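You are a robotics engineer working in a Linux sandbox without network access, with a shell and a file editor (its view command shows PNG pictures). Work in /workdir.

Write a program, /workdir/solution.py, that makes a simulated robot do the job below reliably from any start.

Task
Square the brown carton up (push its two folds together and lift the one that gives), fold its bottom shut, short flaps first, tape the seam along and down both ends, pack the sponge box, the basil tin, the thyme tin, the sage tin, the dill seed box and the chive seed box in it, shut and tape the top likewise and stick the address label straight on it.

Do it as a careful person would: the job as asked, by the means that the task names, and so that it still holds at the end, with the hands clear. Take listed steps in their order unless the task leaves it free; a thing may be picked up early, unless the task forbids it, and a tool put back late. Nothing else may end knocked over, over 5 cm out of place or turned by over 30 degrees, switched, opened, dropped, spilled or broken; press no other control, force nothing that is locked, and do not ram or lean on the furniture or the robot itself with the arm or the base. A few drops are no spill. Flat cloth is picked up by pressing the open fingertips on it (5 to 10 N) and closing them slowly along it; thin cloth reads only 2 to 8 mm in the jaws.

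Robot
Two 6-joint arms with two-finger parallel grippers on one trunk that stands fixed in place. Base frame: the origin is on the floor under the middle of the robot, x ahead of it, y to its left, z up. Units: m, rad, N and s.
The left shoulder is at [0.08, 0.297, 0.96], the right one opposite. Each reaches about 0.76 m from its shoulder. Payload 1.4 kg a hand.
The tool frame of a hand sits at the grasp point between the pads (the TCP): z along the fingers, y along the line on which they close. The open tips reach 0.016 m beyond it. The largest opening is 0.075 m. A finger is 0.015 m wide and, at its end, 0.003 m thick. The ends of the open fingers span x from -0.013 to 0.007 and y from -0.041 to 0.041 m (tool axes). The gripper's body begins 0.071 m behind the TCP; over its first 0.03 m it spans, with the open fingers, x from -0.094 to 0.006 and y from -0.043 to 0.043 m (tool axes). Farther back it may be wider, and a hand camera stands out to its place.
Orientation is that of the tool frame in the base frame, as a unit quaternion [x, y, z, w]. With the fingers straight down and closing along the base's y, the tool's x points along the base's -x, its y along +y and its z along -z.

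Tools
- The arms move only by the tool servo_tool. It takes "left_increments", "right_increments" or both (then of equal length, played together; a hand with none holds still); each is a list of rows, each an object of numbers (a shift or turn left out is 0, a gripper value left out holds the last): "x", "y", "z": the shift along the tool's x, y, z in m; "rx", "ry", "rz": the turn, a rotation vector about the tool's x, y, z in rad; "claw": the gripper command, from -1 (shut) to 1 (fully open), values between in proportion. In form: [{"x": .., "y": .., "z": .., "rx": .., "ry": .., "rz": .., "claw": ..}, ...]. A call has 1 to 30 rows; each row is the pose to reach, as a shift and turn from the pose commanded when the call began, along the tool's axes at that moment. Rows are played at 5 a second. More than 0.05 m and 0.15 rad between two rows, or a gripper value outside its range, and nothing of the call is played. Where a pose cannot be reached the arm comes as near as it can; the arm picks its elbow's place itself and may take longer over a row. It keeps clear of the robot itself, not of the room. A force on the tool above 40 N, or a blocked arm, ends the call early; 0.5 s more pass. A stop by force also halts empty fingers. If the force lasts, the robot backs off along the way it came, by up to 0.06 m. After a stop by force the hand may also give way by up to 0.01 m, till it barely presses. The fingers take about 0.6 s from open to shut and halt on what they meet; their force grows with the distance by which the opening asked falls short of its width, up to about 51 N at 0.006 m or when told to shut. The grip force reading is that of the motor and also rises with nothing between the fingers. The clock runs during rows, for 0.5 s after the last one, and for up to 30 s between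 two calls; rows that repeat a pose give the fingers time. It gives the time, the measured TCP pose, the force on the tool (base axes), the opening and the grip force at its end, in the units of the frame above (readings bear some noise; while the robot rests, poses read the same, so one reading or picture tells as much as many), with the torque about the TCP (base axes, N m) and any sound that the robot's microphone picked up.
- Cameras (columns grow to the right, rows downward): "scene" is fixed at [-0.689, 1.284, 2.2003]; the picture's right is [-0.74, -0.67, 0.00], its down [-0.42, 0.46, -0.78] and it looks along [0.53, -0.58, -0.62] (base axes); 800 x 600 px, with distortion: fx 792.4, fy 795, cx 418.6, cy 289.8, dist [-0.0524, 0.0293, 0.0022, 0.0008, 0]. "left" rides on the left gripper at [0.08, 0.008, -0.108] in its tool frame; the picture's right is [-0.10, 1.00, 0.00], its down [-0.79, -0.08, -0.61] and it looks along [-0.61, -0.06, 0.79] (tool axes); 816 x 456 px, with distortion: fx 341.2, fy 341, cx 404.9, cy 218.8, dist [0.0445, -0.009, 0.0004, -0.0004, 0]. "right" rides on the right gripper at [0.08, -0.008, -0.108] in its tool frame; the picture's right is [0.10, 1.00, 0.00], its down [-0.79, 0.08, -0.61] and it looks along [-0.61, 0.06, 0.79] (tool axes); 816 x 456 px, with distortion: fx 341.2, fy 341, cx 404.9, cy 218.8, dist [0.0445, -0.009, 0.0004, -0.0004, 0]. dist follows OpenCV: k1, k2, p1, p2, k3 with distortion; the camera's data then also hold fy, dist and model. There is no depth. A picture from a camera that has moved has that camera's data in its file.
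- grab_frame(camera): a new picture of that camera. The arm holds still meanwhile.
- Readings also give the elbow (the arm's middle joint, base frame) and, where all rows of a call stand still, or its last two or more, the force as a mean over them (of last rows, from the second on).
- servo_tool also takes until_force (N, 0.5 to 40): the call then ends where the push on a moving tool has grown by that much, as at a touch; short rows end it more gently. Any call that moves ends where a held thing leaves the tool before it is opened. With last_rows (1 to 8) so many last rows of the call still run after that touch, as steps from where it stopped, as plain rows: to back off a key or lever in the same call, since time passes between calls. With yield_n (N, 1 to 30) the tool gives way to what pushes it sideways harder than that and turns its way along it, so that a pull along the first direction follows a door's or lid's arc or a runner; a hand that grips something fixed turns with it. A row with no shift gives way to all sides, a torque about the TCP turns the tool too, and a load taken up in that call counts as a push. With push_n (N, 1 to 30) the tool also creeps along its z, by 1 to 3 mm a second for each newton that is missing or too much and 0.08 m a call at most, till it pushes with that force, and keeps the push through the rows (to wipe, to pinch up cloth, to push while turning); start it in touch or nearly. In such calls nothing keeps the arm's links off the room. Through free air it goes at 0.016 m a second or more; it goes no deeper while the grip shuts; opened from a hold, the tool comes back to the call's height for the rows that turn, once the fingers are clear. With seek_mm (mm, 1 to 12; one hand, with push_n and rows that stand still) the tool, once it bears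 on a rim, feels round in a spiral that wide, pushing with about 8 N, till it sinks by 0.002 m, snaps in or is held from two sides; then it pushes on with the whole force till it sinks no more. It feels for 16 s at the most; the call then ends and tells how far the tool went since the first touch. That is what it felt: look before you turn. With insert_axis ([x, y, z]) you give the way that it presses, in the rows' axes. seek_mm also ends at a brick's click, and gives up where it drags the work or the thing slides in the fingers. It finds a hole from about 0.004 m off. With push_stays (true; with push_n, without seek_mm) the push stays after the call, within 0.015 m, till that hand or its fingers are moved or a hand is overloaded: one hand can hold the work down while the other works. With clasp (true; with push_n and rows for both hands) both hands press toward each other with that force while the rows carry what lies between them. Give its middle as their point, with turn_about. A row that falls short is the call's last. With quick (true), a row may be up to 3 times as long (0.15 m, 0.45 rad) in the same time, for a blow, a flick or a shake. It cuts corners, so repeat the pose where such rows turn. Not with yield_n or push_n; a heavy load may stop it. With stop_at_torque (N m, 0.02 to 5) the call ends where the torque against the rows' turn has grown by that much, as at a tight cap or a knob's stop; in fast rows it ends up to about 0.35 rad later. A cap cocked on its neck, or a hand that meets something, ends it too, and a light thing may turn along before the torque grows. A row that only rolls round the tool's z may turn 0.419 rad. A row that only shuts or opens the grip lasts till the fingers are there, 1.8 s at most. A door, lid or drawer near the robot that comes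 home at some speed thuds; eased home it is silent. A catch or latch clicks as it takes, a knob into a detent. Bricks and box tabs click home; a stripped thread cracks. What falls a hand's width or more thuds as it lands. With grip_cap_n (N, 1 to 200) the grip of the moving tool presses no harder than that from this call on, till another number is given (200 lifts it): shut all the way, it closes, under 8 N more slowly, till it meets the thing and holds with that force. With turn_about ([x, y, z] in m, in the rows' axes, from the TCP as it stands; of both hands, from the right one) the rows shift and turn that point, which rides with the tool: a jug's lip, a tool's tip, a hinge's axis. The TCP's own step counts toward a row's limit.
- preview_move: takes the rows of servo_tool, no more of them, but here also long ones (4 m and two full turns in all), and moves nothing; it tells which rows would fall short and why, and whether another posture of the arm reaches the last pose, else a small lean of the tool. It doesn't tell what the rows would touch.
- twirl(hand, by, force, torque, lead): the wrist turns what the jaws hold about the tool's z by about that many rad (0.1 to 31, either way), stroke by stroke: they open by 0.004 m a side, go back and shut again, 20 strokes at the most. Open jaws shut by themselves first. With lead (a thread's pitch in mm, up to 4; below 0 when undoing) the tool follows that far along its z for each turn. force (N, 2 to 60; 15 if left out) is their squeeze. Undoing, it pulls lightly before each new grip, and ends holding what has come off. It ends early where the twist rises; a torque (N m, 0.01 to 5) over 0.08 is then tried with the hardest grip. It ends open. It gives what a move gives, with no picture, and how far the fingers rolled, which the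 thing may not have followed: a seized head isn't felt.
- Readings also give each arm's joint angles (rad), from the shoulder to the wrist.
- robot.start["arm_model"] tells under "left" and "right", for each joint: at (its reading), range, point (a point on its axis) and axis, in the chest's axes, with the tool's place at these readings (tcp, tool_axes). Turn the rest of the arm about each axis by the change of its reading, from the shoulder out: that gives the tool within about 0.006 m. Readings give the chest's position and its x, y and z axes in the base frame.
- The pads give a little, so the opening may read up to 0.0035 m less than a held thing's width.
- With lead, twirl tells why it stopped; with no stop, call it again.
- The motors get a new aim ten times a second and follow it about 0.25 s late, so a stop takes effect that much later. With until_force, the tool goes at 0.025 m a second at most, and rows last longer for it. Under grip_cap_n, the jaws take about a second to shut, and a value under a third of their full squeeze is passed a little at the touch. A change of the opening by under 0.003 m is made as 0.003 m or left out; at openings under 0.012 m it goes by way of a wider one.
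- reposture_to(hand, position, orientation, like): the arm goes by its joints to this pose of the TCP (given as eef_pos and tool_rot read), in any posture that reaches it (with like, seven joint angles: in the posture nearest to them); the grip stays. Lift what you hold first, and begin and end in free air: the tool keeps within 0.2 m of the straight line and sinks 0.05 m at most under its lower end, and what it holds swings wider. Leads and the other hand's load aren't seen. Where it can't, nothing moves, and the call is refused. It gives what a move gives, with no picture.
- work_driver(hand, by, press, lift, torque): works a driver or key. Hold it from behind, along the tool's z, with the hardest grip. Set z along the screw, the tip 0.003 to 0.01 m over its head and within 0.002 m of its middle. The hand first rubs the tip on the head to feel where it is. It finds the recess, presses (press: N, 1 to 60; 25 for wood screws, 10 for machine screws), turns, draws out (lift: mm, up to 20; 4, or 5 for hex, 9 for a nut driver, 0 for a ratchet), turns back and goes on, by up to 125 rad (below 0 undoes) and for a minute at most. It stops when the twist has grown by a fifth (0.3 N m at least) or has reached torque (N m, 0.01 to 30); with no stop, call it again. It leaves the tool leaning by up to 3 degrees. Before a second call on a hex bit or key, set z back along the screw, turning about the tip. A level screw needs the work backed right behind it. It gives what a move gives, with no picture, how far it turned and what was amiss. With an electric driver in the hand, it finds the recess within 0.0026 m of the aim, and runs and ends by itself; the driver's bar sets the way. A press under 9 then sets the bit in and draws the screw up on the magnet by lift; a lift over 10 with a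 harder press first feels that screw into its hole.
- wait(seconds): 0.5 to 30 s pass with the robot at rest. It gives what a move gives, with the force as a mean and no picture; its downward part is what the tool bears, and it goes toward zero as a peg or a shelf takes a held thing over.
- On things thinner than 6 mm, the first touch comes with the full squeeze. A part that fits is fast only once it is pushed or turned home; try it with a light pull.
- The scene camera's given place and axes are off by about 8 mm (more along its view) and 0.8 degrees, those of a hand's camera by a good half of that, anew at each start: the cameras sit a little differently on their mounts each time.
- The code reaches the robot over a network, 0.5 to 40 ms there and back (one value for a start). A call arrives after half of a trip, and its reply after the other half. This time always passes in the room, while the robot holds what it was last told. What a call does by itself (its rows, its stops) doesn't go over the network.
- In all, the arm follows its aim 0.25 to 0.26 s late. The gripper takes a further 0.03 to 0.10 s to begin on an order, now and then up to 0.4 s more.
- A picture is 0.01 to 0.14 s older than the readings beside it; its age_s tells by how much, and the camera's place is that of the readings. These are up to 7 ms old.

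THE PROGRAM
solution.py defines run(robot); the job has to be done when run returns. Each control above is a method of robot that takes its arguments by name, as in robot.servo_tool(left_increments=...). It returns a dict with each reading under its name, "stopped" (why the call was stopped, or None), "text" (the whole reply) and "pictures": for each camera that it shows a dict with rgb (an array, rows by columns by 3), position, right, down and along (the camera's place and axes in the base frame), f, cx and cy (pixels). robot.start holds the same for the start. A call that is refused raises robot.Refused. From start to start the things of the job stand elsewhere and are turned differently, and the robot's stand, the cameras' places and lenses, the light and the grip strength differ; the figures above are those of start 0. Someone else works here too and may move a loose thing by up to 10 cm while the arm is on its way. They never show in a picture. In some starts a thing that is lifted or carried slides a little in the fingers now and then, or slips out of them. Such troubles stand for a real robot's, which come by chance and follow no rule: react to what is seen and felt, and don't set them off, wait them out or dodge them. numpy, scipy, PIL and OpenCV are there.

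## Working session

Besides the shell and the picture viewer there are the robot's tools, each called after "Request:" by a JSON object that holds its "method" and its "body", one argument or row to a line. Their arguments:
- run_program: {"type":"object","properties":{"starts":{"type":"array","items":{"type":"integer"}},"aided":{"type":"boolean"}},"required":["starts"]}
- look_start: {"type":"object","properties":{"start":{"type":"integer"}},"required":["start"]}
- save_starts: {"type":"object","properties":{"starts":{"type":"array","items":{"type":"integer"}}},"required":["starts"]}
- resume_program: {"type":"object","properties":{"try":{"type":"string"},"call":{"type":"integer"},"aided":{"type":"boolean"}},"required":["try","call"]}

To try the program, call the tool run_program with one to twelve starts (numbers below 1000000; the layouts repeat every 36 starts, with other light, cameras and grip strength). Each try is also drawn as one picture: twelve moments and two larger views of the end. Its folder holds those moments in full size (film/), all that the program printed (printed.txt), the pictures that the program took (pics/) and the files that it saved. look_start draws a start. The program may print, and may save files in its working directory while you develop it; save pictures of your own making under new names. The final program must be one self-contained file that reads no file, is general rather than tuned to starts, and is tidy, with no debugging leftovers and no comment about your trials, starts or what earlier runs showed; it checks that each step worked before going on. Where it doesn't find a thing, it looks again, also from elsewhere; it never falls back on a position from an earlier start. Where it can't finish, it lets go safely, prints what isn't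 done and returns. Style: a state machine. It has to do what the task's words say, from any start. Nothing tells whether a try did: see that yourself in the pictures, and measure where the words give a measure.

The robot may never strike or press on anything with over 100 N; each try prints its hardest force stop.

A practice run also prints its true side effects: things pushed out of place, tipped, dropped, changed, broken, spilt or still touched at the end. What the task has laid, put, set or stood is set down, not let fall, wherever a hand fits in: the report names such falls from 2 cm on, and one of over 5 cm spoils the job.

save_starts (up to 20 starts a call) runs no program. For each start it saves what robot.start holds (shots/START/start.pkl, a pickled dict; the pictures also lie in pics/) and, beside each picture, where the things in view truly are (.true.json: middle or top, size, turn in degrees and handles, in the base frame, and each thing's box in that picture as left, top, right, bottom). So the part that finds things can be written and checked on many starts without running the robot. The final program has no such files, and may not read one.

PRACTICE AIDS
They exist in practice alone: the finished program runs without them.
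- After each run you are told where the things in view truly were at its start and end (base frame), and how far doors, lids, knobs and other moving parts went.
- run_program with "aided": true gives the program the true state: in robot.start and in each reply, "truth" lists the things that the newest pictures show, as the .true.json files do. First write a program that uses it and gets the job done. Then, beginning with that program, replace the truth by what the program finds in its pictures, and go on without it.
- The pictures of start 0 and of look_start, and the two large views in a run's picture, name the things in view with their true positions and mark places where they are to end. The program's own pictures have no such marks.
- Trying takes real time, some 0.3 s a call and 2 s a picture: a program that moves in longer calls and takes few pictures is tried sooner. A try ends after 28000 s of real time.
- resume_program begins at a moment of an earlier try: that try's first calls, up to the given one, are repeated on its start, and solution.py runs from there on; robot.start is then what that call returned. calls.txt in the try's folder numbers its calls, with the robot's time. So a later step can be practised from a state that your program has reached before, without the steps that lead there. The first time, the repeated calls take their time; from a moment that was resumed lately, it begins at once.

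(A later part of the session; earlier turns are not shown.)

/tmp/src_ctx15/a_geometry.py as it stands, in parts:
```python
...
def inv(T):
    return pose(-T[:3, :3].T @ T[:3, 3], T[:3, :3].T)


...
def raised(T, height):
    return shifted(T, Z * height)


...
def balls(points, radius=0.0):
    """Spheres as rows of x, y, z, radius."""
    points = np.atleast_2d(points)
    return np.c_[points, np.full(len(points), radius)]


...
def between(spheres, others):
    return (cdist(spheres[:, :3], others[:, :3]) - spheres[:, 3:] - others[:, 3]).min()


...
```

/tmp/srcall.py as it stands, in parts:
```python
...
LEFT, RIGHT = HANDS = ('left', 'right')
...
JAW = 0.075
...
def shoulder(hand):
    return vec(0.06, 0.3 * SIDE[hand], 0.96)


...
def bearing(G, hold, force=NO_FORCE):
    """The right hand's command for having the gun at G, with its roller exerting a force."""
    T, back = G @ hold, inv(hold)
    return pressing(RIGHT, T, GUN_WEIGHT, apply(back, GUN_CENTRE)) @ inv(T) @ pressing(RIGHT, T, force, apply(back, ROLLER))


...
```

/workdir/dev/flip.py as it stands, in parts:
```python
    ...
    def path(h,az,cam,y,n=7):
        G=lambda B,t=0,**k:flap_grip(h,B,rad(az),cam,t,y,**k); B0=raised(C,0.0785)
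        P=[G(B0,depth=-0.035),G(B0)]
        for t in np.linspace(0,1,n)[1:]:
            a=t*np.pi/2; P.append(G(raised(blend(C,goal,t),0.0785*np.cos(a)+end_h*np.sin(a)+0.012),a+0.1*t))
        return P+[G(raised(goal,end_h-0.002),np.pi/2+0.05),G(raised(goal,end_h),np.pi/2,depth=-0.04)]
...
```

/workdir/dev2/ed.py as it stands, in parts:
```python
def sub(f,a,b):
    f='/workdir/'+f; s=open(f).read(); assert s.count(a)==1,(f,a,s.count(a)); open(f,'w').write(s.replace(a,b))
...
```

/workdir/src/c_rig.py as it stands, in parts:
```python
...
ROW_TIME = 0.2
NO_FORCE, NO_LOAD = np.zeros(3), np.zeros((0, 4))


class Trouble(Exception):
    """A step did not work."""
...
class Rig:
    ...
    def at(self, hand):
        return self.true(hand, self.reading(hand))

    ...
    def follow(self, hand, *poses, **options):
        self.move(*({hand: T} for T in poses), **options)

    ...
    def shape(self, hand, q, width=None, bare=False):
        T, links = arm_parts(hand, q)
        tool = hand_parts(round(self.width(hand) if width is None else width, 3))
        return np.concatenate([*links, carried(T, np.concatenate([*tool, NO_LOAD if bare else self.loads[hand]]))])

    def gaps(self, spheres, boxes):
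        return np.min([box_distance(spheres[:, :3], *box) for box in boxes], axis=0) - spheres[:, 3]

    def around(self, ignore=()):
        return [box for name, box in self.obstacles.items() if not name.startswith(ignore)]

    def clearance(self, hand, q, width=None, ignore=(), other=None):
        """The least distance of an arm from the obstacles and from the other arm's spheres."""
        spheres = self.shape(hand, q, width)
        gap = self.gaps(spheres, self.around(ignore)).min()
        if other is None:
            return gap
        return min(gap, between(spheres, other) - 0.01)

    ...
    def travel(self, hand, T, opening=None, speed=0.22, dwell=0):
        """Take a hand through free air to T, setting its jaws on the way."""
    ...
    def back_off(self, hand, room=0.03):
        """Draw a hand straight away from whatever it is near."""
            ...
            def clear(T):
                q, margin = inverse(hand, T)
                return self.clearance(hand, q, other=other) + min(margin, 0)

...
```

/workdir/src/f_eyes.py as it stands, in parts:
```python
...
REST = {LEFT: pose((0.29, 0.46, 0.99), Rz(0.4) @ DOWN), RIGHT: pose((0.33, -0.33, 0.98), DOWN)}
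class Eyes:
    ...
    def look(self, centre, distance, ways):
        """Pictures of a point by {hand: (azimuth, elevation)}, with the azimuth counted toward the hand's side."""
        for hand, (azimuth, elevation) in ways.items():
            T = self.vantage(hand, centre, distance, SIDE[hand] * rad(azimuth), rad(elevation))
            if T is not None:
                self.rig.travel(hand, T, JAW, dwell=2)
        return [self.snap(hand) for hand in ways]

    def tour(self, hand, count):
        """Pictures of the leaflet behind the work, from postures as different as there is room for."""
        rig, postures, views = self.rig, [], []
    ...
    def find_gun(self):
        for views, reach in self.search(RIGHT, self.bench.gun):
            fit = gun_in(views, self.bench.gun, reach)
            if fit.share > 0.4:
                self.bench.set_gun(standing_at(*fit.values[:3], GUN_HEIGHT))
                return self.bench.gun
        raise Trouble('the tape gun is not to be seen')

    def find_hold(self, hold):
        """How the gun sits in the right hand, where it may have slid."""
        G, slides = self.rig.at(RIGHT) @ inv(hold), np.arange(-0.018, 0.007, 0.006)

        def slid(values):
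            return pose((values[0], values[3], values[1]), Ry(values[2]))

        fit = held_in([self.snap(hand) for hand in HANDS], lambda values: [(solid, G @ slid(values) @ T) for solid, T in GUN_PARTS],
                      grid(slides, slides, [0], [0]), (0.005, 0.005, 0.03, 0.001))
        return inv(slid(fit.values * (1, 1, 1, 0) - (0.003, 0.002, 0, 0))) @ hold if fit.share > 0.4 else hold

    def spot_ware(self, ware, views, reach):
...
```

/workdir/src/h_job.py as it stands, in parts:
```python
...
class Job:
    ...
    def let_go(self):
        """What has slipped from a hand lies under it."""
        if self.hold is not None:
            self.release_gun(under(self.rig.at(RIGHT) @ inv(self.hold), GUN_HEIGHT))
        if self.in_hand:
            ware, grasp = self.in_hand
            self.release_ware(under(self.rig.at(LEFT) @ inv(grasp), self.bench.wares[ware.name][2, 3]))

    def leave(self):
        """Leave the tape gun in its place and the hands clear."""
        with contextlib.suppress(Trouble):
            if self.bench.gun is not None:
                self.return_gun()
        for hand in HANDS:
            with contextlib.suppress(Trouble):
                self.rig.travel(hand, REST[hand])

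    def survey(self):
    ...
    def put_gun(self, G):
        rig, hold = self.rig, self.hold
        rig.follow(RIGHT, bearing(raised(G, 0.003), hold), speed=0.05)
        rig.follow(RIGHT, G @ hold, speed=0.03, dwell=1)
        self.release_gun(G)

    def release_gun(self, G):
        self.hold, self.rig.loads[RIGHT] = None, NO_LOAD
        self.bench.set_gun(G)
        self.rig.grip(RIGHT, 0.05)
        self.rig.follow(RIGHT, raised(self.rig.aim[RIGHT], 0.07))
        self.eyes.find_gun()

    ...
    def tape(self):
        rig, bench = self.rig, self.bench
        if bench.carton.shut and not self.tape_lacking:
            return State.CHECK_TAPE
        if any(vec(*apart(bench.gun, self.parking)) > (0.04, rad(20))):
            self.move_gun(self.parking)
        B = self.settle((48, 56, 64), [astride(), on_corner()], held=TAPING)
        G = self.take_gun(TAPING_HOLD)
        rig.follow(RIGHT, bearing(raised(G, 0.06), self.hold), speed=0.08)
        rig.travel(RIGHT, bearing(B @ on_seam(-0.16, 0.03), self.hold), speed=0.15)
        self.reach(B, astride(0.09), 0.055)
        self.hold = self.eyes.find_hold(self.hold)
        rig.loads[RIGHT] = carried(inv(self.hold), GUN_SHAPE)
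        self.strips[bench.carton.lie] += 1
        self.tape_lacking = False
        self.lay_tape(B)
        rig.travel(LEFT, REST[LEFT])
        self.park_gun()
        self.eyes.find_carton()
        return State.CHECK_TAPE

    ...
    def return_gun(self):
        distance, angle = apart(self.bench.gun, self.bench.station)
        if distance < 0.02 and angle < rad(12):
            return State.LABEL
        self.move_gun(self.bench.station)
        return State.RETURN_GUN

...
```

```bash
cd /workdir; grep -n "put_gun\|move_gun\|take_gun\|TROUBLE" runs/099_start6/log.txt | cut -c1-40,100-420 | sed 's/|carton[^|]*|/|/' | head -40; grep -h "put_gun" runs/099_start[14]/log.txt | grep -o "r\[.*" | head -30
```

```text
136:511.2 take_gun:2043 bB53 fB53 lB91 l, 0.778] 3 0 |label [0.459, -0.379, 0.824] -87 0 l[255, 235, 1012]F[0, 1, 0]w75 r[397, -264, 834]F[-2, -1, 0]w50
138:513.4 take_gun:2043 bB53 fB53 lB91 l, 0.778] 3 0 |label [0.459, -0.379, 0.824] -87 0 l[255, 235, 1012]F[0, 1, 0]w75 r[398, -264, 808]F[-2, 0, 1]w50
140:516.1 take_gun:2044 bB53 fB53 lB91 l, 0.778] 3 0 |label [0.459, -0.379, 0.824] -87 0 l[255, 235, 1012]F[0, 1, 0]w75 r[396, -263, 763]F[0, 1, 2]w50
141:517.9 take_gun:2045 bB53 fB53 lB91 l, 0.778] 3 0 |label [0.459, -0.379, 0.824] -87 0 l[255, 235, 1012]F[0, 0, -1]w75 r[396, -264, 763]F[-1, -1, 3]w22
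142:521.4 move_gun:2074 bB53 fB53 lB91 l 0.779] 59 1 |label [0.459, -0.379, 0.824] -87 0 l[255, 235, 1012]F[0, 1, 0]w75 r[321, -333, 795]F[0, 1, -3]w21
143:523.1 put_gun:2055 bB53 fB53 lB91 lW 0.783] 62 7 |label [0.459, -0.379, 0.824] -87 0 l[255, 235, 1012]F[0, -1, 0]w75 r[321, -335, 787]F[0, 0, 5]w21 STOP stopped in row 3 (right hand): the force on the tool passed its limit at 46 N (the readings are from after the stop); the commanded pose is now the measured one
144:523.1 # TROUBLE a hand met something
147:528.4 put_gun:2055 bB53 fB53 lB91 lW 0.779] 63 2 |label [0.459, -0.379, 0.824] -87 0 l[255, 235, 1012]F[0, -2, 0]w75 r[320, -332, 788]F[0, 0, 8]w21 STOP stopped in row 5 (right hand): the force on the tool passed its limit at 45 N (the readings are from after the stop); the commanded pose is now the measured one
150:533.7 put_gun:2055 bB53 fB53 lB91 lW0.779] 63 2 |label [0.459, -0.379, 0.824] -87 0 l[255, 235, 1012]F[0, -1, 0]w75 r[318, -336, 787]F[-3, -1, 8]w21 STOP stopped in row 5 (right hand): the force on the tool passed its limit at 48 N (the readings are from after the stop); the commanded pose is now the measured one
153:539.1 put_gun:2055 bB53 fB53 lB91 lW0.779] 63 1 |label [0.459, -0.379, 0.824] -87 0 l[255, 235, 1012]F[-1, -1, -1]w75 r[317, -338, 786]F[-2, -2, 8]w21 STOP stopped in row 5 (right hand): the force on the tool passed its limit at 50 N (the readings are from after the stop); the commanded pose is now the measured one
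r[285, -433, 766]F[0, 0, 1]w22
r[285, -433, 764]F[1, 0, 10]w22
r[300, -415, 771]F[-1, 0, -2]w22
r[297, -418, 766]F[-3, 2, -3]w22
r[300, -414, 772]F[-1, 0, -2]w22
r[297, -418, 767]F[0, 0, 0]w22
r[382, -365, 766]F[2, 0, -3]w22
r[380, -366, 762]F[0, -1, 0]w22
r[321, -407, 766]F[-1, 0, 1]w22
r[321, -406, 763]F[-2, 0, 8]w22
r[332, -384, 767]F[0, 0, 0]w22
r[330, -387, 763]F[0, 1, 0]w22
r[333, -384, 772]F[-1, -1, -2]w22 R[-112, -136, -64]L-90f[-1, 0, -2]
r[331, -388, 767]F[0, 1, -1]w22 R[-116, -138, -73]L-86f[1, 0, -1]
r[403, -319, 766]F[0, -1, -2]w22
r[402, -319, 762]F[-1, -1, 1]w22
```

```bash
cd /workdir; cat src/e_zmodels.py
```

```text
# ------------------------------------------------------------------ fitting shapes to pictures
# A shape is a list of convex solids and their poses, in a frame that stands on the table.

PRINT = 0.0001  # half the height of a solid that stands for a patch of colour


class Solid:
    """An upright prism: the planes of its faces, and points along its edges with the step from one to the next."""

    def __init__(self, outline, half_height, edged=True):
        self.outline = outline
        low, high = (np.c_[outline, np.full(len(outline), z)] for z in (-half_height, half_height))
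        self.planes = np.unique(ConvexHull(np.r_[low, high]).equations.round(6), axis=0)
        points, steps = [], []
        for a, b in zip(np.r_[low, high, low], np.r_[np.roll(low, 1, 0), np.roll(high, 1, 0), high]):
            count = round(norm(b - a) / 0.008) * edged
            points += [a + (b - a) * (k + 0.5) / count for k in range(count)]
            steps += [(b - a) / max(count, 1)] * count
        self.points, self.steps = np.reshape(points, (-1, 3)), np.reshape(steps, (-1, 3))
        self.printed = np.full(len(points), half_height == PRINT)


@functools.lru_cache(maxsize=None)
def block(x, y, z):
    return Solid(vec((-x, -y), (x, -y), (x, y), (-x, y)), z)


@functools.lru_cache(maxsize=None)
def drum(radius, z):
    angles = np.linspace(0, 2 * np.pi, min(32, int(radius / 0.0008)), endpoint=False)
    return Solid(radius * np.c_[np.cos(angles), np.sin(angles)], z)


def first_hits(shape, eye, rays):
    """At which multiple of its length each ray meets the shape or the table, and the surface's normal there."""
    depth, normals = np.where(rays[:, 2] < 0, (TABLE - 0.001 - eye[2]) / np.minimum(rays[:, 2], -1e-9), 1e9), np.tile(Z, (len(rays), 1))
    for solid, T in shape:
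        faces = solid.planes[:, :3] @ T[:3, :3].T
        toward = rays @ faces.T
        crossing = -(faces @ (eye - T[:3, 3]) + solid.planes[:, 3]) / np.where(toward == 0, 1e-12, toward)
        entries = np.where(toward < 0, crossing, -np.inf)
        entry = entries.max(1)
        hit = (entry > 0) & (entry < depth) & (entry < np.where(toward < 0, np.inf, crossing).min(1))
        depth[hit], normals[hit] = entry[hit], faces[entries[hit].argmax(1)]
    return depth, normals


def edge_points(shape):
    """Points on the edges of a shape, and the next point after each."""
    return np.concatenate([apply(T, [solid.points, solid.points + solid.steps]) for solid, T in shape], axis=1)


def showing(shape, points, printed, view):
    """Which of these edge points a view shows as an edge."""
    eye = view.pose[:3, 3]
    rays = points[0] - eye
    length, aside = norm(rays, axis=1), np.cross(rays, points[1] - points[0])
    aside *= (1.2 / view.lens[0, 0] * length / (norm(aside, axis=1) + 1e-12))[:, None]
    seen = np.flatnonzero((1 - first_hits(shape, eye, rays)[0]) * length < 0.001)
    both = rays[seen] + aside[seen], rays[seen] - aside[seen]
    (depth, normals), (depth2, normals2) = (first_hits(shape, eye, side) for side in both)
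    step = ((both[0] * depth[:, None] - both[1] * depth2[:, None]) * normals).sum(1)
    return seen[((normals * normals2).sum(1) < 0.9) | (np.abs(step) > 0.002) | printed[seen]]


def in_picture(view, points):
    """Edge points' pixels, their edges' normals and direction numbers, and the length that each stands for."""
    pixels, ahead = view.project(points)
    along = ahead - pixels
    angle = np.arctan2(along[..., 0], -along[..., 1])
    return (pixels, np.stack([np.cos(angle), np.sin(angle)], -1), np.rint(angle * BINS / np.pi).astype(int) % BINS,
            np.minimum(norm(along, axis=-1), 12))


def lookup(maps, directions, pixels):
    column, row = (np.clip(np.rint(pixels[..., k]), 0, maps.shape[-1 - k] - 1).astype(int) for k in (0, 1))
    return maps[directions, row, column]


class Fit:
    """A model, which is a function from values to a shape, laid over some views."""

    def __init__(self, model, values, views):
        self.model, self.values, self.views = model, np.array(values, float), views
        shape = model(self.values)
        self.points, self.counts = edge_points(shape), [len(solid.points) for solid, _ in shape]
        printed = np.concatenate([solid.printed for solid, _ in shape])
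        self.seen = [showing(shape, self.points, printed, view) for view in views]

    def support(self, points=None, width=1.3):
        """How many pixels of the model's edges the pictures bear out."""
        total, points = 0, self.points if points is None else points
        for view, seen in zip(self.views, self.seen):
            pixels, _, directions, lengths = in_picture(view, points[..., seen, :])
            total += (lookup(view.evidence(width), directions, pixels) * lengths).sum(-1) / 100
        return total

    def score(self):
        return self.support()

    def extent(self):
        """How many pixels of the model's edges are in sight."""
        sights = [in_picture(view, self.points[:, seen]) for view, seen in zip(self.views, self.seen)]
        return sum(lookup(view.free[None], 0, sight[0]) @ sight[3] for view, sight in zip(self.views, sights))

    @property
    def share(self):
        return self.score / (self.extent + 50)

    @property
    def merit(self):
        """Edges that the pictures should show and don't count against a fit."""
        return self.score - 0.17 * self.extent

    def at(self, values):
        return Fit(self.model, values, self.views)

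    def swept(self, reach, turn, count, width=4):
        """The likeliest places within reach for a model whose first values are x, y and yaw."""
        pivot = self.points[0].mean(0) * (1, 1, 0)
        size = norm((self.points[0] - pivot)[:, :2], axis=1).max()
        pitch = 0.0045 * width * np.median([norm(view.pose[:3, 3] - self.points[0].mean(0)) for view in self.views])
        steps = [step * np.arange(-(span // step), span // step + 1) for span, step in ((reach, pitch), (reach, pitch), (turn, 1.4 * pitch / size))]
        shifts = grid(steps[0], steps[1], [0])
        few = copy.copy(self)
        used = np.unique(np.concatenate([seen[::3] for seen in self.seen]))
        few.seen = [np.flatnonzero(np.isin(used, seen[::3])) for seen in self.seen]
        turned = [(self.points[:, None, used] - pivot) @ Rz(a).T + pivot for a in steps[2]]
        scores = np.stack([few.support(points + shifts[:, None], width) for points in turned], -1).reshape(tuple(map(len, steps)))
        peaks = np.argwhere(scores == maximum_filter(scores, 3))
        fits = []
        for i, j, k in peaks[np.argsort(-scores[tuple(peaks.T)])[:count]]:
            place = Rz(steps[2][k]) @ (vec(*self.values[:2], 0) - pivot) + pivot
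            fits.append(self.at([place[0] + steps[0][i], place[1] + steps[1][j], self.values[2] + steps[2][k], *self.values[3:]]))
        return fits

    def only(self, solid):
        """The fit of one of the model's solids."""
        first, count = np.cumsum([0, *self.counts])[solid], self.counts[solid]
        part = copy.copy(self)
        part.seen = [seen[(seen >= first) & (seen < first + count)] for seen in self.seen]
        return part

    def scanned(self, index, choices, margin=0, solid=None):
        """The fit with one of its values changed to the best of some choices; one far from it must be better by a margin."""
        def changed(choice):
            return self.at(np.r_[self.values[:index], choice, self.values[index + 1:]])

        def worth(choice):
            fit = changed(choice) if solid is None else changed(choice).only(solid)
            return fit.support(width=2) - 0.2 * fit.extent - margin * min(abs(choice - self.values[index]) / rad(15), 1)

        choice = max([self.values[index], *choices], key=worth)
        return changed(max(choice + np.linspace(-0.5, 0.5, 5) * (choices[1] - choices[0]), key=worth))

    def polished(self, sizes, reaches=(7, 4, 3, 2)):
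        """Draw the model's edges onto the nearest ones in the pictures; sizes tell how unsure the values are."""
        fit, sizes = self, np.array(sizes, float)
        for reach in reaches:
            moved = np.array([edge_points(self.model(fit.values + 0.01 * change))[0] for change in np.diag(sizes)])
            offsets, slopes, misses, weights = np.arange(-reach, reach + 0.1, 0.5), [], [], []
            for view, seen in zip(fit.views, fit.seen):
                pixels, normals, directions, lengths = in_picture(view, fit.points[:, seen])
                distance = lookup(view.edge_distance, directions[:, None], pixels[:, None] + offsets[:, None] * normals[:, None])
                pull = (distance <= 2) * np.exp(-2 * (offsets / reach) ** 2)
                pull = pull * (np.abs(offsets - offsets[pull.argmax(1)][:, None]) <= 1)
                misses.append(pull @ offsets / (pull.sum(1) + 1e-9))
                weights.append(lengths / 30 * pull.any(1))
                slopes.append(((view.project(moved[:, seen]) - pixels) * normals).sum(-1).T / 0.01)
            slopes, misses, weights = map(np.concatenate, (slopes, misses, weights))
            change = np.zeros(len(sizes))
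            for _ in range(5):
                weighted = slopes.T * weights / (1 + ((misses - slopes @ change) * 3 / reach) ** 2)
                change = np.linalg.solve(weighted @ slopes + np.eye(len(sizes)), weighted @ misses)
            fit = fit.at(fit.values + change * sizes)
        return fit

    def refined(self, sizes):
        """Polish the fit, and see if it has not caught on edges that run close by the right ones."""
        fit = self.polished(sizes)
        return best([fit] + [other.polished(sizes, (3, 2, 2)) for other in fit.swept(0.014, 0, 2, width=1.3)])


def placed(values):
    """A model's first values are x, y, yaw and how much too high it seems to be."""
    return standing_at(*values[:3], TABLE + values[3])


def best(fits):
    return max(fits, key=lambda fit: fit.merit)


# The carton's body has z along its walls toward its bottom; its turn about y, and its middle's height, in each lie.
CONTENTS = Solid(block(WALL - BOARD, END - BOARD, 1).outline, 0.035, edged=False)
LIES = {Lie.TUBE: (-90, None), Lie.BOTTOM_UP: (0, 0.126), Lie.ON_SIDE: (90, WALL), Lie.UPRIGHT: (180, 0.0525)}


def carton_shape(lie, values):
    """The four upper flaps, the walls and the other flaps, from its place, opening and upper flaps' angles."""
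    turn, height = LIES[lie]
    over = (WALL - BOARD) * vec(np.sin(values[4]), -np.cos(values[4]), 0)
    body = placed(values) @ pose((0, over[1], BOARD + over[0]) if lie is Lie.TUBE else Z * height, Ry(rad(turn)))
    along = Y * (END - BOARD)
    ring = [over - along, over + along, along - over, -along - over]
    upper, others = [], []
    for k in (2, 1, 0, 3) if lie is Lie.UPRIGHT else range(4):
        a, b, short = ring[k], ring[(k + 1) % 4], k % 2
        wall = body @ pose((a + b) / 2, Rz(np.arctan2(*(b - a)[1::-1]) - np.pi / 2)) @ pose(X * BOARD / 2)
        half = (WALL if short else END) - BOARD
        others.append((block(BOARD / 2, half, 0.0505 - short * BOARD), wall))
        for top in (False, True):
            is_upper = top == (lie is Lie.UPRIGHT)
            shut = not top and lie in (Lie.ON_SIDE, Lie.UPRIGHT)
            angle = np.pi / 2 if shut else values[5 + len(upper)] if is_upper else 0
            hinge = wall @ pose(R=Rx(np.pi * top)) @ pose(Z * (0.0505 - short * BOARD), Ry(-angle))
            (upper if is_upper else others).append((block(BOARD / 2, half - 0.002, FLAP / 2), hinge @ pose(Z * FLAP / 2)))
    if lie is Lie.UPRIGHT:
        others.append((CONTENTS, placed(values) @ pose(Z * 0.035)))
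    if lie is Lie.ON_SIDE or min(values[5::2]) > SHUT:
        others.append((block(TAPE, END, PRINT), body @ pose(Z * (-0.0525 if lie is Lie.UPRIGHT else 0.0525))))
    return upper + others


def carton_fit(carton, views):
    values = np.r_[carton.place[:2, 3], yaw_of(carton.place), 0, carton.opening, carton.flaps]
    return Fit(functools.partial(carton_shape, carton.lie), values, views)


def carton_of(fit):
    return Carton(standing_at(*fit.values[:2], wrap(fit.values[2])), fit.model.args[0], fit.values[4], fit.values[5:])


def carton_in(views, guesses, reach):
    """The best fit within reach of the guesses, with the flaps that stand free set as they are seen."""
    def sizes(fit):
        carton = carton_of(fit)
        free = carton.lie in (Lie.BOTTOM_UP, Lie.UPRIGHT) and not carton.shut
        return np.r_[0.01, 0.01, 0.05, 0.002, 0.04, 1e-6 + 0.05 * free * vec(1, carton.gaping, 1, carton.gaping)]

    guesses = [*guesses, *(replace(guess, flaps=SPRUNG) for guess in guesses if guess.shut)]
    fits = [fit for guess in guesses for fit in carton_fit(guess, views).swept(reach, 0.15 + 4 * reach, 4)]
    fit = best(fit.polished(sizes(fit)) for fit in fits)
    carton = carton_of(fit)
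    if carton.lie is Lie.TUBE:
        fit = fit.scanned(4, rad(range(2, 130, 4)))
    elif carton.lie is not Lie.ON_SIDE and not carton.shut:
        for flap in (0, 2):
            fit = fit.scanned(5 + flap, rad(range(-12, 70 if carton.flaps[1::2].max() > rad(40) else 25, 6)), 50, flap)
        for flap in (1, 3) if carton_of(fit).gaping else ():
            fit = fit.scanned(5 + flap, rad(range(-12, 105, 6)), 30, flap)
    return fit.refined(sizes(fit))


def rigid(parts, base=0.0):
    return lambda values: [(solid, raised(placed(values), base) @ T) for solid, T in parts]


def fitted(model, views, starts, reach, turn, sizes=(0.005, 0.005, 0.05, 0.002)):
    """The best fit of a rigid model near some starts, each of them x, y and yaw."""
    return best(fit.polished(sizes) for start in starts for fit in Fit(model, (*start, 0), views).swept(reach, turn, 3))


def spotted(views, spots, middle, reach, yaws=(0,), count=1):
    """The likeliest x, y and yaw near a middle for a thing that has spots, each given as its tint and its place over the table."""
    cell = 0.004
    steps = np.arange(-1, 1, cell / (reach + 0.13)) * (reach + 0.13)
    cells, scores = grid(steps + middle[0], steps + middle[1], [TABLE]), 0
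    for tint, place in spots:
        pixels = [view.project(cells + Z * place[2]) for view in views]
        votes = sum(lookup(view.likeness(tint)[None], 0, at) / 100 for view, at in zip(views, pixels))
        sights = sum(lookup(view.free[None], 0, at) for view, at in zip(views, pixels))
        votes = np.sqrt(cv2.GaussianBlur((votes / (sights + 0.3)).reshape(len(steps), -1), (0, 0), 0.014 / cell))
        scores += np.array([np.roll(votes, -np.rint(Rz(yaw) @ place / cell).astype(int)[:2], (0, 1)) for yaw in yaws])
    scores *= np.hypot(*np.meshgrid(steps, steps)) < reach
    peaks = np.argwhere(scores == maximum_filter(scores, 7))
    peaks = peaks[np.argsort(-scores[tuple(peaks.T)])[:count]]
    return [vec(middle[0] + steps[i], middle[1] + steps[j], yaws[k]) for k, i, j in peaks if scores[k, i, j] > 0.2 * len(spots)]


GREEN = (-0.41, -0.41)
GUN_PARTS = [(drum(0.0545, 0.024), pose((0.034, 0.0095, 0))), (drum(0.038, PRINT), pose((0.034, 0.0095, 0.024))),
             (block(0.063, 0.0105, 0.0135), pose((-0.0925, -0.017, 0.002))), (drum(0.011, 0.024), pose(ROLLER))]
GUN_SPOTS = [(GREEN, vec(0.034, 0.0105, 0.06)), (GREEN, vec(-0.05, -0.017, 0.045)), (GREEN, vec(-0.11, -0.017, 0.045))]
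SHEET = block(*LABEL[:2], PRINT)


def gun_in(views, guess, reach, height=0.002):
    yaw = yaw_of(guess)
    starts = [(*guess[:2, 3], yaw), *spotted(views, GUN_SPOTS, guess[:2, 3], reach, yaw + rad(range(-60, 61, 10)), 2)]
    return fitted(rigid(GUN_PARTS, GUN_HEIGHT - TABLE), views, starts, 0.025, 0.2, (0.005, 0.005, 0.05, height))


def held_in(views, model, starts, sizes):
    """The best fit of a thing in the hand, from the likeliest of some values."""
    fits = sorted((Fit(model, values, views) for values in starts), key=lambda fit: -fit.support(width=4))
    return best(fit.polished(sizes, (10, 7, 4, 3, 2)) for fit in fits[:5])


def poster_in(views, marks):
    """The leaflet leans back, and bears most of the marks that stand high over the table."""
    marks = marks[(marks[:, 2] > TABLE + 0.06) & (marks[:, 0] > 0.5)] - TABLE * Z

    def on_plane(yaw):
        local = marks @ Rz(yaw) @ Ry(POSTER_LEAN)
        return local[np.abs(local[:, 0] - np.sort(local[:, 0])[len(local) // 2]) < 0.004]

    if len(marks) < 20:
        raise Trouble('too little was seen of the leaflet')
    yaw = max(rad(range(-40, 41)), key=lambda yaw: len(on_plane(yaw)))
    local = on_plane(yaw)
    foot = Rz(yaw) @ (local[:, 0].mean() / np.cos(POSTER_LEAN), np.percentile(local[:, 1], (2, 98)).mean(), 0)
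    model = rigid([(block(0.001, 0.21, 0.15), pose(R=Ry(POSTER_LEAN)) @ pose(Z * 0.15))])
    return fitted(model, views, [(*foot[:2], yaw)], 0.04, 0.03)


def tray_in(views, middle, reach):
    spots = [(ware.tint, vec(*ware.on_tray, 0.009 + 0.25 * ware.size[2])) for ware in WARES]
    starts = spotted(views, spots, middle, reach, rad(range(-180, 180, 5)))
    if not starts:
        raise Trouble('the goods are not to be seen')
    return fitted(rigid([(block(*TRAY), pose(Z * TRAY[2]))]), views, starts, 0.025, 0.15)


def ware_parts(ware):
    """A ware and the print on its top."""
    middle, top = (pose(Z * ware.size[2] * part) for part in (0.5, 1))
    if ware.round:
        return [(drum(*ware.size[1:] / 2), middle), (drum(0.0178, PRINT), top), (drum(0.0217, PRINT), top)]
    short, long = np.sort(ware.size[:2] / 2)
    return [(block(*ware.size / 2), middle),
            (block(0.885 * long, 0.62 * short, PRINT), top @ pose(R=Rz(np.pi / 2 * ware.size[:2].argmax())) @ pose(Y * 0.24 * short))]


def ware_in(views, ware, near, reach, tray):
    """The best fit of a ware, on the tray or off it, or None if nothing has its colour."""
    fits, sizes = [], (0.005, 0.005, 0.1, 0.002)
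    for x, y, _ in spotted(views, [(ware.tint, Z * (0.009 + 0.7 * ware.size[2]))], near, reach, count=2):
        for base in {0.009 * (box_distance(vec((x, y, TRAY_TOP)), tray, TRAY)[0] < rim) for rim in (0.0001, 0.02)}:
            for yaw in [0] if ware.round else rad(range(0, 360, 45)):
                fits += Fit(rigid(ware_parts(ware), base), (x, y, yaw, 0), views).swept(0.03, 0 if ware.round else 0.45, 3)
    fits = sorted((fit.polished(sizes) for fit in fits), key=lambda fit: -fit.merit)
    return best(fit.refined(sizes) for fit in fits[:6]) if fits else None


def warmth(fit, points, normal):
    """How much more red than blue each view shows at points on a face of the shape; nan where they are hidden."""
    shape, found = fit.model(fit.values), []
    for view in fit.views:
        eye, pixels = view.pose[:3, 3], view.project(points)
        rays = points - eye
        seen = lookup(view.free[None], 0, pixels) & (first_hits(shape, eye, rays)[0] > 0.97) & (-rays @ normal > 0.3 * norm(rays, axis=1))
        red, blue = np.log(lookup(np.moveaxis(cv2.blur(view.rgb, (3, 3)), 2, 0), [[0], [2]], pixels) + 5.0)
        found.append(np.where(seen, red - blue, np.nan))
    return np.array(found)
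```

```bash
cd /workdir; cp -r src /tmp/src_ctx16; cat > /tmp/e1.py <<'EOF'
import sys; sys.path.insert(0,'dev2')
from ed import *
sub('src/c_rig.py',"""NO_FORCE, NO_LOAD = np.zeros(3), np.zeros((0, 4))
""","""NO_FORCE, NO_LOAD = np.zeros(3), np.zeros((0, 4))
SHOULDERS = balls([shoulder(hand) + Z * up for hand in HANDS for up in (-0.04, 0.01)], 0.06)
""")
sub('src/c_rig.py','''        """The least distance of an arm from the obstacles and from the other arm's spheres."""
        spheres = self.shape(hand, q, width)
        gap = self.gaps(spheres, self.around(ignore)).min()
''','''        """The least distance of an arm from the obstacles and the other arm's spheres, and from the shoulders below its elbow."""
        spheres = self.shape(hand, q, width)
        gap = min(self.gaps(spheres, self.around(ignore)).min(), between(spheres[5:], SHOULDERS))
''')
sub('src/f_eyes.py','''            if T is not None:
                self.rig.travel(hand, T, JAW, dwell=2)
''','''            try:
                if T is not None:
                    self.rig.travel(hand, T, JAW, dwell=2)
            except Trouble:
                self.rig.back_off(hand)
''')
sub('src/h_job.py','''        rig, hold = self.rig, self.hold
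        rig.follow(RIGHT, bearing(raised(G, 0.003), hold), speed=0.05)
        rig.follow(RIGHT, G @ hold, speed=0.03, dwell=1)
        self.release_gun(G)
''','''        """Lower the gun till it stands, which is sooner if it has slid in the fingers."""
        with contextlib.suppress(Trouble):
            self.rig.follow(RIGHT, bearing(raised(G, 0.003), self.hold), G @ self.hold, speed=0.025, dwell=1, until_force=18)
        self.release_gun(G)
''')
sub('src/h_job.py','''        """Leave the tape gun in its place and the hands clear."""
        with contextlib.suppress(Trouble):
            if self.bench.gun is not None:
                self.return_gun()
        for hand in HANDS:
            with contextlib.suppress(Trouble):
                self.rig.travel(hand, REST[hand])
''','''        """Set down what is still held, and leave the tape gun in its place and the hands clear."""
        rig = self.rig
        for hand in HANDS:
            with contextlib.suppress(Trouble):
                if len(rig.loads[hand]):
                    rig.follow(hand, raised(rig.aim[hand], -0.25), speed=0.025, until_force=12)
        with contextlib.suppress(Trouble):
            self.let_go()
            if self.bench.gun is not None:
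                self.return_gun()
        for hand in HANDS:
            with contextlib.suppress(Trouble):
                rig.travel(hand, REST[hand])
''')
sub('src/h_job.py','''        self.hold = self.eyes.find_hold(self.hold)
''','''        self.hold = self.eyes.find_hold(self.hold, trusting=self.attempt > 1)
''')
sub('src/f_eyes.py','''    def find_hold(self, hold):
        """How the gun sits in the right hand, where it may have slid."""
        G, slides = self.rig.at(RIGHT) @ inv(hold), np.arange(-0.018, 0.007, 0.006)
''','''    def find_hold(self, hold, trusting):
        """How the gun sits in the right hand, where it may have slid; on trust it sits as it was taken."""
        G, slides = self.rig.at(RIGHT) @ inv(hold), np.arange(-0.018, 0.007, 0.006)
''')
sub('src/f_eyes.py','''        return inv(slid(fit.values * (1, 1, 1, 0) - (0.003, 0.002, 0, 0))) @ hold if fit.share > 0.4 else hold
''','''        if fit.share > 0.4:
            return inv(slid(fit.values * (1, 1, 1, 0) - (0.003, 0.002, 0, 0))) @ hold
        if not trusting:
            raise Trouble('the tape gun does not sit well in the hand')
        return hold
''')
EOF
python3 /tmp/e1.py; grep -n "def between" -A4 src/a_geometry.py; grep -n "def balls" -A5 src/a_geometry.py; cat dev2/data.py; ls runs/099_start1/*ware*; grep "# ware" runs/099_start[14]/log.txt | cut -c1-150
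```

```text
128:def between(spheres, others):
129-    return (cdist(spheres[:, :3], others[:, :3]) - spheres[:, 3:] - others[:, 3]).min()
130-
131-
132-def box_distance(points, T, half):
118:def balls(points, radius=0.0):
119-    """Spheres as rows of x, y, z, radius."""
120-    points = np.atleast_2d(points)
121-    return np.c_[points, np.full(len(points), radius)]
122-
123-
"""offline access to recorded looks"""
import sys,glob,pickle,os,importlib,time
os.environ.setdefault('OMP_NUM_THREADS','1'); os.environ.setdefault('OPENBLAS_NUM_THREADS','1')
sys.path.insert(0,'/workdir'); sys.path.insert(0,'/workdir/dev')
src=''.join(open(f).read() for f in sorted(glob.glob('/workdir/src/[a-z]_*.py')))
open('/tmp/srcall.py','w').write(src); exec(compile(src,'/tmp/srcall.py','exec'),globals())
np.set_printoptions(precision=4,suppress=True,linewidth=200)
def thaw(d):
    v=View(dict(rgb=cv2.imdecode(d['png'],1),f=d['lens'][0,0],fy=d['lens'][1,1],cx=d['lens'][0,2],cy=d['lens'][1,2],dist=d['dist']),d['hand'],d['q'],np.zeros(15),d['opening'],d['other_arm']); v.pose=d['pose']; return v
def files(run,kind='*'): return sorted(glob.glob(f'/workdir/runs/{run}*/look*_{kind}.pkl'))
def load(f):
    d=pickle.load(open(f,'rb')); d['views']=[thaw(v) for v in d['views']]; d['name']=f.split('/')[-2].replace('start','')+':'+f.split('look')[-1][:3]
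    if int(d['name'][:3])<92:
        dz=-1e-3*DZ.get(start_of(d),-4)
        for v in d['views']: v.pose=raised(v.pose,dz)
        d['at']={h:raised(T,dz) for h,T in d['at'].items()}
        if 'marks' in d: d['marks']=d['marks']+Z*dz
    return d
DZ={16:-4.2,18:-2.2,19:-2.4,3:-7.1,2:-2.6,5:-4.3,7:-4.5,0:-3.5}
def cart(c): return Carton(c[0],Lie[c[1]],c[2],c[3])
def bright(im,g=0.7): return (255*(im/255.)**g).astype('uint8')
def show(ims,cols=2,scale=1.0):
    ims=[cv2.resize(i,None,fx=scale,fy=scale,interpolation=cv2.INTER_AREA) for i in ims]; h=max(i.shape[0] for i in ims); w=max(i.shape[1] for i in ims); cols=min(cols,len(ims))
    W=np.zeros((h*((len(ims)+cols-1)//cols),w*cols,3),'uint8')
    for k,i in enumerate(ims): W[k//cols*h:k//cols*h+i.shape[0],k%cols*w:k%cols*w+i.shape[1]]=i if i.ndim==3 else i[...,None]
    cv2.imwrite('/tmp/m.png',W[...,::-1])
def ortho(v,z=TABLE,x=(0.15,0.85),y=(-0.8,0.75),res=0.002):
    xs=np.arange(x[1],x[0],-res); ys=np.arange(y[1],y[0],-res); P=np.stack([*np.meshgrid(xs,ys,indexing='ij'),np.full((len(xs),len(ys)),z)],-1)
    return cv2.remap(v.rgb,v.project(P).astype('float32'),None,cv2.INTER_LINEAR)
def start_of(d): return int(d['name'].split('_')[1].split(':')[0])
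def station_of(start):
    from lay import layout
    L=layout(start)['address label']; return standing_at(*L['centre'][:2],rad(L['yaw']+90),GUN_HEIGHT)@pose((0.005,0.137,0))
def cvals(c): return np.r_[c.place[:2,3],yaw_of(c.place),0,c.opening,c.flaps]
def overlay(fit,k,edges=False,crop=True,zoom=1):
    v=fit.views[k]; im=bright(v.rgb).copy(); im[~v.free]//=2
    if edges: im[v.edge_distance.min(0)==0]=(0,0,255)
    px,n,b,l=in_picture(v,fit.points[:,fit.seen[k]]); ev=lookup(v.evidence(1.3),b,px); ok=lookup(v.free[None],0,px)
    im=cv2.resize(im,None,fx=zoom,fy=zoom,interpolation=cv2.INTER_CUBIC)
    for p,e in zip(px[ok],ev[ok]): cv2.circle(im,tuple((((p+.5)*zoom-.5)*8).round().astype(int)),8,(0,255,0) if e>30 else (255,0,0),-1,cv2.LINE_AA,3)
    if crop and ok.any():
        lo=np.maximum(px[ok].min(0)*zoom-15,0).astype(int); hi=(px[ok].max(0)*zoom+15).astype(int); im=im[lo[1]:hi[1],lo[0]:hi[0]]
    return np.ascontiguousarray(im)
SIZES=np.r_[0.01,0.01,0.05,0.002,0.03,[0.1]*4]
import hashlib,inspect
_sharp=sharp_edges; _key=hashlib.md5(src[src.index('def edge_filter'):src.index('class View')].encode()).hexdigest()[:6]; os.makedirs('/tmp/ec',exist_ok=True)
def sharp_edges(rgb):
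    f='/tmp/ec/'+_key+hashlib.md5(rgb[::7,::7].tobytes()).hexdigest()[:16]+'.png'
    if not os.path.exists(f): cv2.imwrite(f+'t.png',sum(e.astype('uint16')<<k for k,e in enumerate(_sharp(rgb)))); os.rename(f+'t.png',f)
    m=cv2.imread(f,-1); return [(m>>k)&1>0 for k in range(BINS)]
def cfit(c,views): return Fit(functools.partial(carton_shape,c.lie),cvals(c),views)
def ware_truth(d,w):
    t=d['truth'].get(w.name); return t and standing_at(*t['centre'][:2],rad(t['yaw']+90*(w.name[0]=='c')),t['centre'][2])
def surveys():
    seen={}
    for r in ('082','084','085','086','088','091'):
        for f in files(r,'survey'): seen[f.split('start')[1].split('/')[0]+('' if r!='091' else 'b')]=f
    return list(seen.values())
runs/099_start1/look033_wares.pkl
runs/099_start1/look034_ware.pkl
runs/099_start1/look035_ware.pkl
runs/099_start1/look037_ware.pkl
runs/099_start1/look038_ware.pkl
runs/099_start1/look040_ware.pkl
runs/099_start1/look041_ware.pkl
runs/099_start1/look043_ware.pkl
runs/099_start1/look044_ware.pkl
runs/099_start1/look045_ware.pkl
runs/099_start1/look046_ware.pkl
runs/099_start1/look048_ware.pkl
runs/099_start1/look049_ware.pkl
runs/099_start1/look050_ware.pkl
runs/099_start1/look051_ware.pkl
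runs/099_start1/look052_ware.pkl
runs/099_start1/look054_ware.pkl
runs/099_start1/look055_ware.pkl
runs/099_start1/log.txt:844.2 # wares n2 share 0.66 cpu 5  
runs/099_start1/log.txt:858.8 # ware n1 share 0.77 cpu 1 sponge box moved [0, -1, 0] ERR [0, 5] -0 
runs/099_start1/log.txt:861.6 # ware n1 share 0.77 cpu 2 sponge box moved [0, 0, 0] ERR [-1, 4] -0 
runs/099_start1/log.txt:916.2 # ware n1 share 0.55 cpu 1 basil tin moved [-2, -1, 0] ERR [0, 2] 0 
runs/099_start1/log.txt:918.6 # ware n1 share 0.57 cpu 1 basil tin moved [0, 1, 0] ERR [0, 3] 0 
runs/099_start1/log.txt:961.7 # ware n1 share 0.50 cpu 1 thyme tin moved [-1, 1, 0] ERR [0, 5] 0 
runs/099_start1/log.txt:964.3 # ware n1 share 0.57 cpu 1 thyme tin moved [0, 0, 0] ERR [0, 6] 0 
runs/099_start1/log.txt:1008.8 # ware n1 share 0.47 cpu 1 sage tin moved [-1, 0, 0] ERR [0, 6] 0 
runs/099_start1/log.txt:1011.0 # ware n1 share 0.60 cpu 1 sage tin moved [-69, 10, 0] ERR [0, 6] 0 
runs/099_start1/log.txt:1013.7 # ware n1 share 0.43 cpu 1 sage tin moved [0, 0, 0] ERR [0, 6] 0 
runs/099_start1/log.txt:1016.1 # ware n1 share 0.45 cpu 1 sage tin moved [0, -1, 0] ERR [0, 5] 0 
runs/099_start1/log.txt:1057.8 # ware n1 share 0.42 cpu 1 dill seed box moved [-12, 33, -1] ERR [-12, 35] 1 
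runs/099_start1/log.txt:1060.5 # ware n1 share 0.45 cpu 1 dill seed box moved [27, -85, 0] ERR [16, -51] 0 
runs/099_start1/log.txt:1067.8 # ware n1 share 0.48 cpu 1 dill seed box moved [-16, 49, 1] ERR [-1, -1] 1 
runs/099_start1/log.txt:1075.4 # ware n1 share 0.68 cpu 1 dill seed box moved [5, -4, 0] ERR [5, -6] 1 
runs/099_start1/log.txt:1077.9 # ware n1 share 0.72 cpu 1 dill seed box moved [0, 0, 0] ERR [4, -5] 1 
runs/099_start1/log.txt:1124.5 # ware n1 share 0.70 cpu 1 chive seed box moved [0, -1, 0] ERR [3, -1] 0 
runs/099_start1/log.txt:1127.0 # ware n1 share 0.59 cpu 1 chive seed box moved [0, 0, 0] ERR [3, -1] 0 
runs/099_start4/log.txt:874.2 # wares n2 share 0.54 cpu 5  
runs/099_start4/log.txt:881.3 # ware n1 share 0.73 cpu 2 sponge box moved [1, 0, 0] ERR [0, 6] 0 
runs/099_start4/log.txt:884.2 # ware n1 share 0.73 cpu 2 sponge box moved [1, 0, 0] ERR [1, 6] 1 
runs/099_start4/log.txt:941.2 # ware n1 share 0.48 cpu 1 basil tin moved [0, 0, 0] ERR [2, 6] 0 
runs/099_start4/log.txt:943.5 # ware n1 share 0.49 cpu 1 basil tin moved [-1, 0, 0] ERR [1, 6] 0 
runs/099_start4/log.txt:998.5 # ware n1 share 0.48 cpu 1 thyme tin moved [-1, 0, 0] ERR [-1, 6] 0 
runs/099_start4/log.txt:1003.1 # ware n1 share 0.51 cpu 1 thyme tin moved [0, 1, 0] ERR [-1, 6] 0 
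runs/099_start4/log.txt:1050.4 # ware n1 share 0.55 cpu 1 sage tin moved [1, 0, 0] ERR [1, 7] 0 
runs/099_start4/log.txt:1052.8 # ware n1 share 0.56 cpu 1 sage tin moved [0, 0, 0] ERR [1, 7] 0 
runs/099_start4/log.txt:1099.8 # ware n1 share 0.61 cpu 1 dill seed box moved [-1, 4, 0] ERR [-2, 6] 0 
runs/099_start4/log.txt:1104.7 # ware n1 share 0.63 cpu 2 dill seed box moved [0, 0, 0] ERR [-2, 6] 0 
runs/099_start4/log.txt:1155.0 # ware n1 share 0.62 cpu 1 chive seed box moved [1, -2, 0] ERR [-6, -1] 0 
runs/099_start4/log.txt:1157.5 # ware n1 share 0.56 cpu 1 chive seed box moved [-2, 0, 0] ERR [-8, 0] -0 
```

```bash
cd /workdir; sed -n 1,110p src/d_sight.py
```

```text
# ------------------------------------------------------------------ pictures and calibration

ERROR_SIZES = np.r_[rad([0.25, 0.4, 0.6, 2.5, 1.5, 1.5]), [0.003] * 3, [0.003, 0.003, 0.004], rad([0.6] * 3)]
WOBBLE = np.r_[[0.0006] * 3, rad([0.12] * 3)]


BINS = 12  # directions of edges that are told apart


def edge_filter(angle):
    y, x = np.mgrid[-7:8, -7:8]
    across, along = x * np.cos(angle) + y * np.sin(angle), y * np.cos(angle) - x * np.sin(angle)
    kernel = across * np.exp(-0.5 * (across ** 2 + (along / 2.6) ** 2))
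    return (kernel / (kernel * across).sum()).astype('float32')


def sharp_edges(rgb):
    """For each direction, the pixels on a sharp edge; the wood's grain and shadows are too soft to count."""
    tones = np.log(rgb.astype('float32') + 15) @ np.float32([[0.3, 1, 0.5], [0.5, -1, 0.5], [0.2, 0, -1]])
    tones -= cv2.GaussianBlur(tones, (0, 0), 3)
    angles = np.arange(BINS) * np.pi / BINS
    slopes = np.array([np.sqrt(cv2.transform(cv2.filter2D(tones, -1, edge_filter(a)) ** 2, np.ones((1, 3)))) for a in angles])
    found = []
    for angle, slope, facing in zip(angles, slopes, slopes > 0.85 * slopes.max(0)):
        grain = cv2.blur(slope, (31, 31))
        for _ in range(3):
            grain = cv2.blur(np.minimum(slope, 2.2 * grain), (31, 31))
        sharpness = slope / (grain + 0.0003)
        beside = [cv2.warpAffine(slope, np.float32([[1, 0, side * np.cos(angle)], [0, 1, side * np.sin(angle)]]), slope.shape[::-1])
                  for side in (-1, 1)]
        lobes = cv2.dilate(slope, (np.abs(edge_filter(angle)) > 0.001).astype('uint8'))
        ridge = facing & (sharpness > 2.2) & (slope >= np.maximum(*beside)) & (slope > 0.4 * lobes)
        labels = cv2.connectedComponents(ridge.astype('uint8'))[1]
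        weights = np.bincount(labels[ridge], np.minimum(sharpness[ridge], 6) - 2, labels.max() + 1)
        found.append((weights > 14)[labels])
    return found


class View:
    """A hand camera's picture and the pose that it was taken from."""

    def __init__(self, picture, hand, q, errors, opening, other_arm):
        self.rgb, self.hand, self.q, self.opening, self.other_arm = picture['rgb'], hand, q, opening, other_arm
        self.lens = np.array([[picture['f'], 0, picture['cx']], [0, picture['fy'], picture['cy']], [0, 0, 1]])
        self.dist = np.array(picture['dist'], float)
        self.place(errors)
        self.maps = {}

    def place(self, errors):
        self.pose = actual(self.hand, self.q, errors) @ camera_mount(self.hand, errors)
        return self.pose

    def slopes(self, pixels):
        return cv2.undistortPoints(np.array(pixels, float).reshape(-1, 1, 2), self.lens, self.dist).reshape(-1, 2)

    def rays(self, pixels):
        slopes = self.slopes(pixels)
        return np.c_[slopes, np.ones(len(slopes))] @ self.pose[:3, :3].T

    def at_height(self, pixels, height):
        rays, eye = self.rays(pixels), self.pose[:3, 3]
        return eye + rays * ((height - eye[2]) / rays[:, 2:])

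    def project(self, points):
        """Pixels of points; far outside the picture for those that the lens does not cover."""
        x, y, depth = np.moveaxis((np.asarray(points, float) - self.pose[:3, 3]) @ self.pose[:3, :3], -1, 0)
        x, y = (a / np.maximum(depth, 1e-4) for a in (x, y))
        k1, k2, p1, p2, k3 = self.dist
        r = x * x + y * y
        gain = 1 + r * (k1 + r * (k2 + r * k3))
        bent = np.stack([x * gain + 2 * p1 * x * y + p2 * (r + 2 * x * x), y * gain + 2 * p2 * x * y + p1 * (r + 2 * y * y)], -1)
        covered = r < 1.3 * norm(self.lens[:2, 2] / self.lens[0, 0]) ** 2
        return np.where(covered[..., None], bent * self.lens.diagonal()[:2] + self.lens[:2, 2], -1e4)

    def free(self):
        """The pixels that the robot does not hide."""
        mask, tool = np.ones(self.rgb.shape[:2], 'uint8'), self.pose @ inv(camera_mount(self.hand))
        rim = np.r_[np.eye(3), -np.eye(3), corners((0.58,) * 3)]
        for part in [carried(tool, part) for part in hand_parts(round(self.opening, 3))[:3]] + self.other_arm:
            local = apply(inv(self.pose), (part[:, None, :3] + (part[:, None, 3:] + 0.002) * rim).reshape(-1, 3))
            local = local[local[:, 2] > 0.01]
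            if len(local):
                pixels = local[:, :2] / local[:, 2:] * self.lens.diagonal()[:2] * 1.01 + self.lens[:2, 2]
                cv2.fillConvexPoly(mask, cv2.convexHull(pixels.astype('int32')), 0)
        return cv2.erode(mask, np.ones((7, 7)), borderValue=0) > 0

    def edge_distance(self):
        """For each direction, how far a pixel is from an edge, in quarter pixels."""
        maps = [cv2.distanceTransform((~(edges & self.free)).astype('uint8'), cv2.DIST_L2, 3) for edges in sharp_edges(self.rgb)]
        return np.minimum(4 * np.array(maps), 255).astype('uint8')

    def likeness(self, tint):
        """How like a tint, which is the logarithms of red and blue over green, each pixel is."""
        if tint not in self.maps:
            tones = np.log(cv2.blur(self.rgb, (3, 3)).astype('float32') + 12)
            misses = ((tones[..., ::2] - tones[..., 1:2] - np.float32(tint)) ** 2).sum(-1)
            self.maps[tint] = (100 * np.exp(-0.5 * misses / (0.07 + 0.12 * norm(vec(*tint) - (0.1, -0.1))) ** 2) * self.free).astype('int8')
        return self.maps[tint]

    def evidence(self, width):
        """For each direction, how much nearer than by chance a pixel is to an edge, in hundredths."""
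        if width not in self.maps:
            nearness = (100 * np.exp(-0.5 * (np.arange(256) / 4 / width) ** 2)).astype('float32')
            self.maps[width] = np.array([(near - cv2.blur(near, (51, 51))) * self.free for near in nearness[self.edge_distance]], 'int8')
        return self.maps[width]


def find_tracks(views):
```

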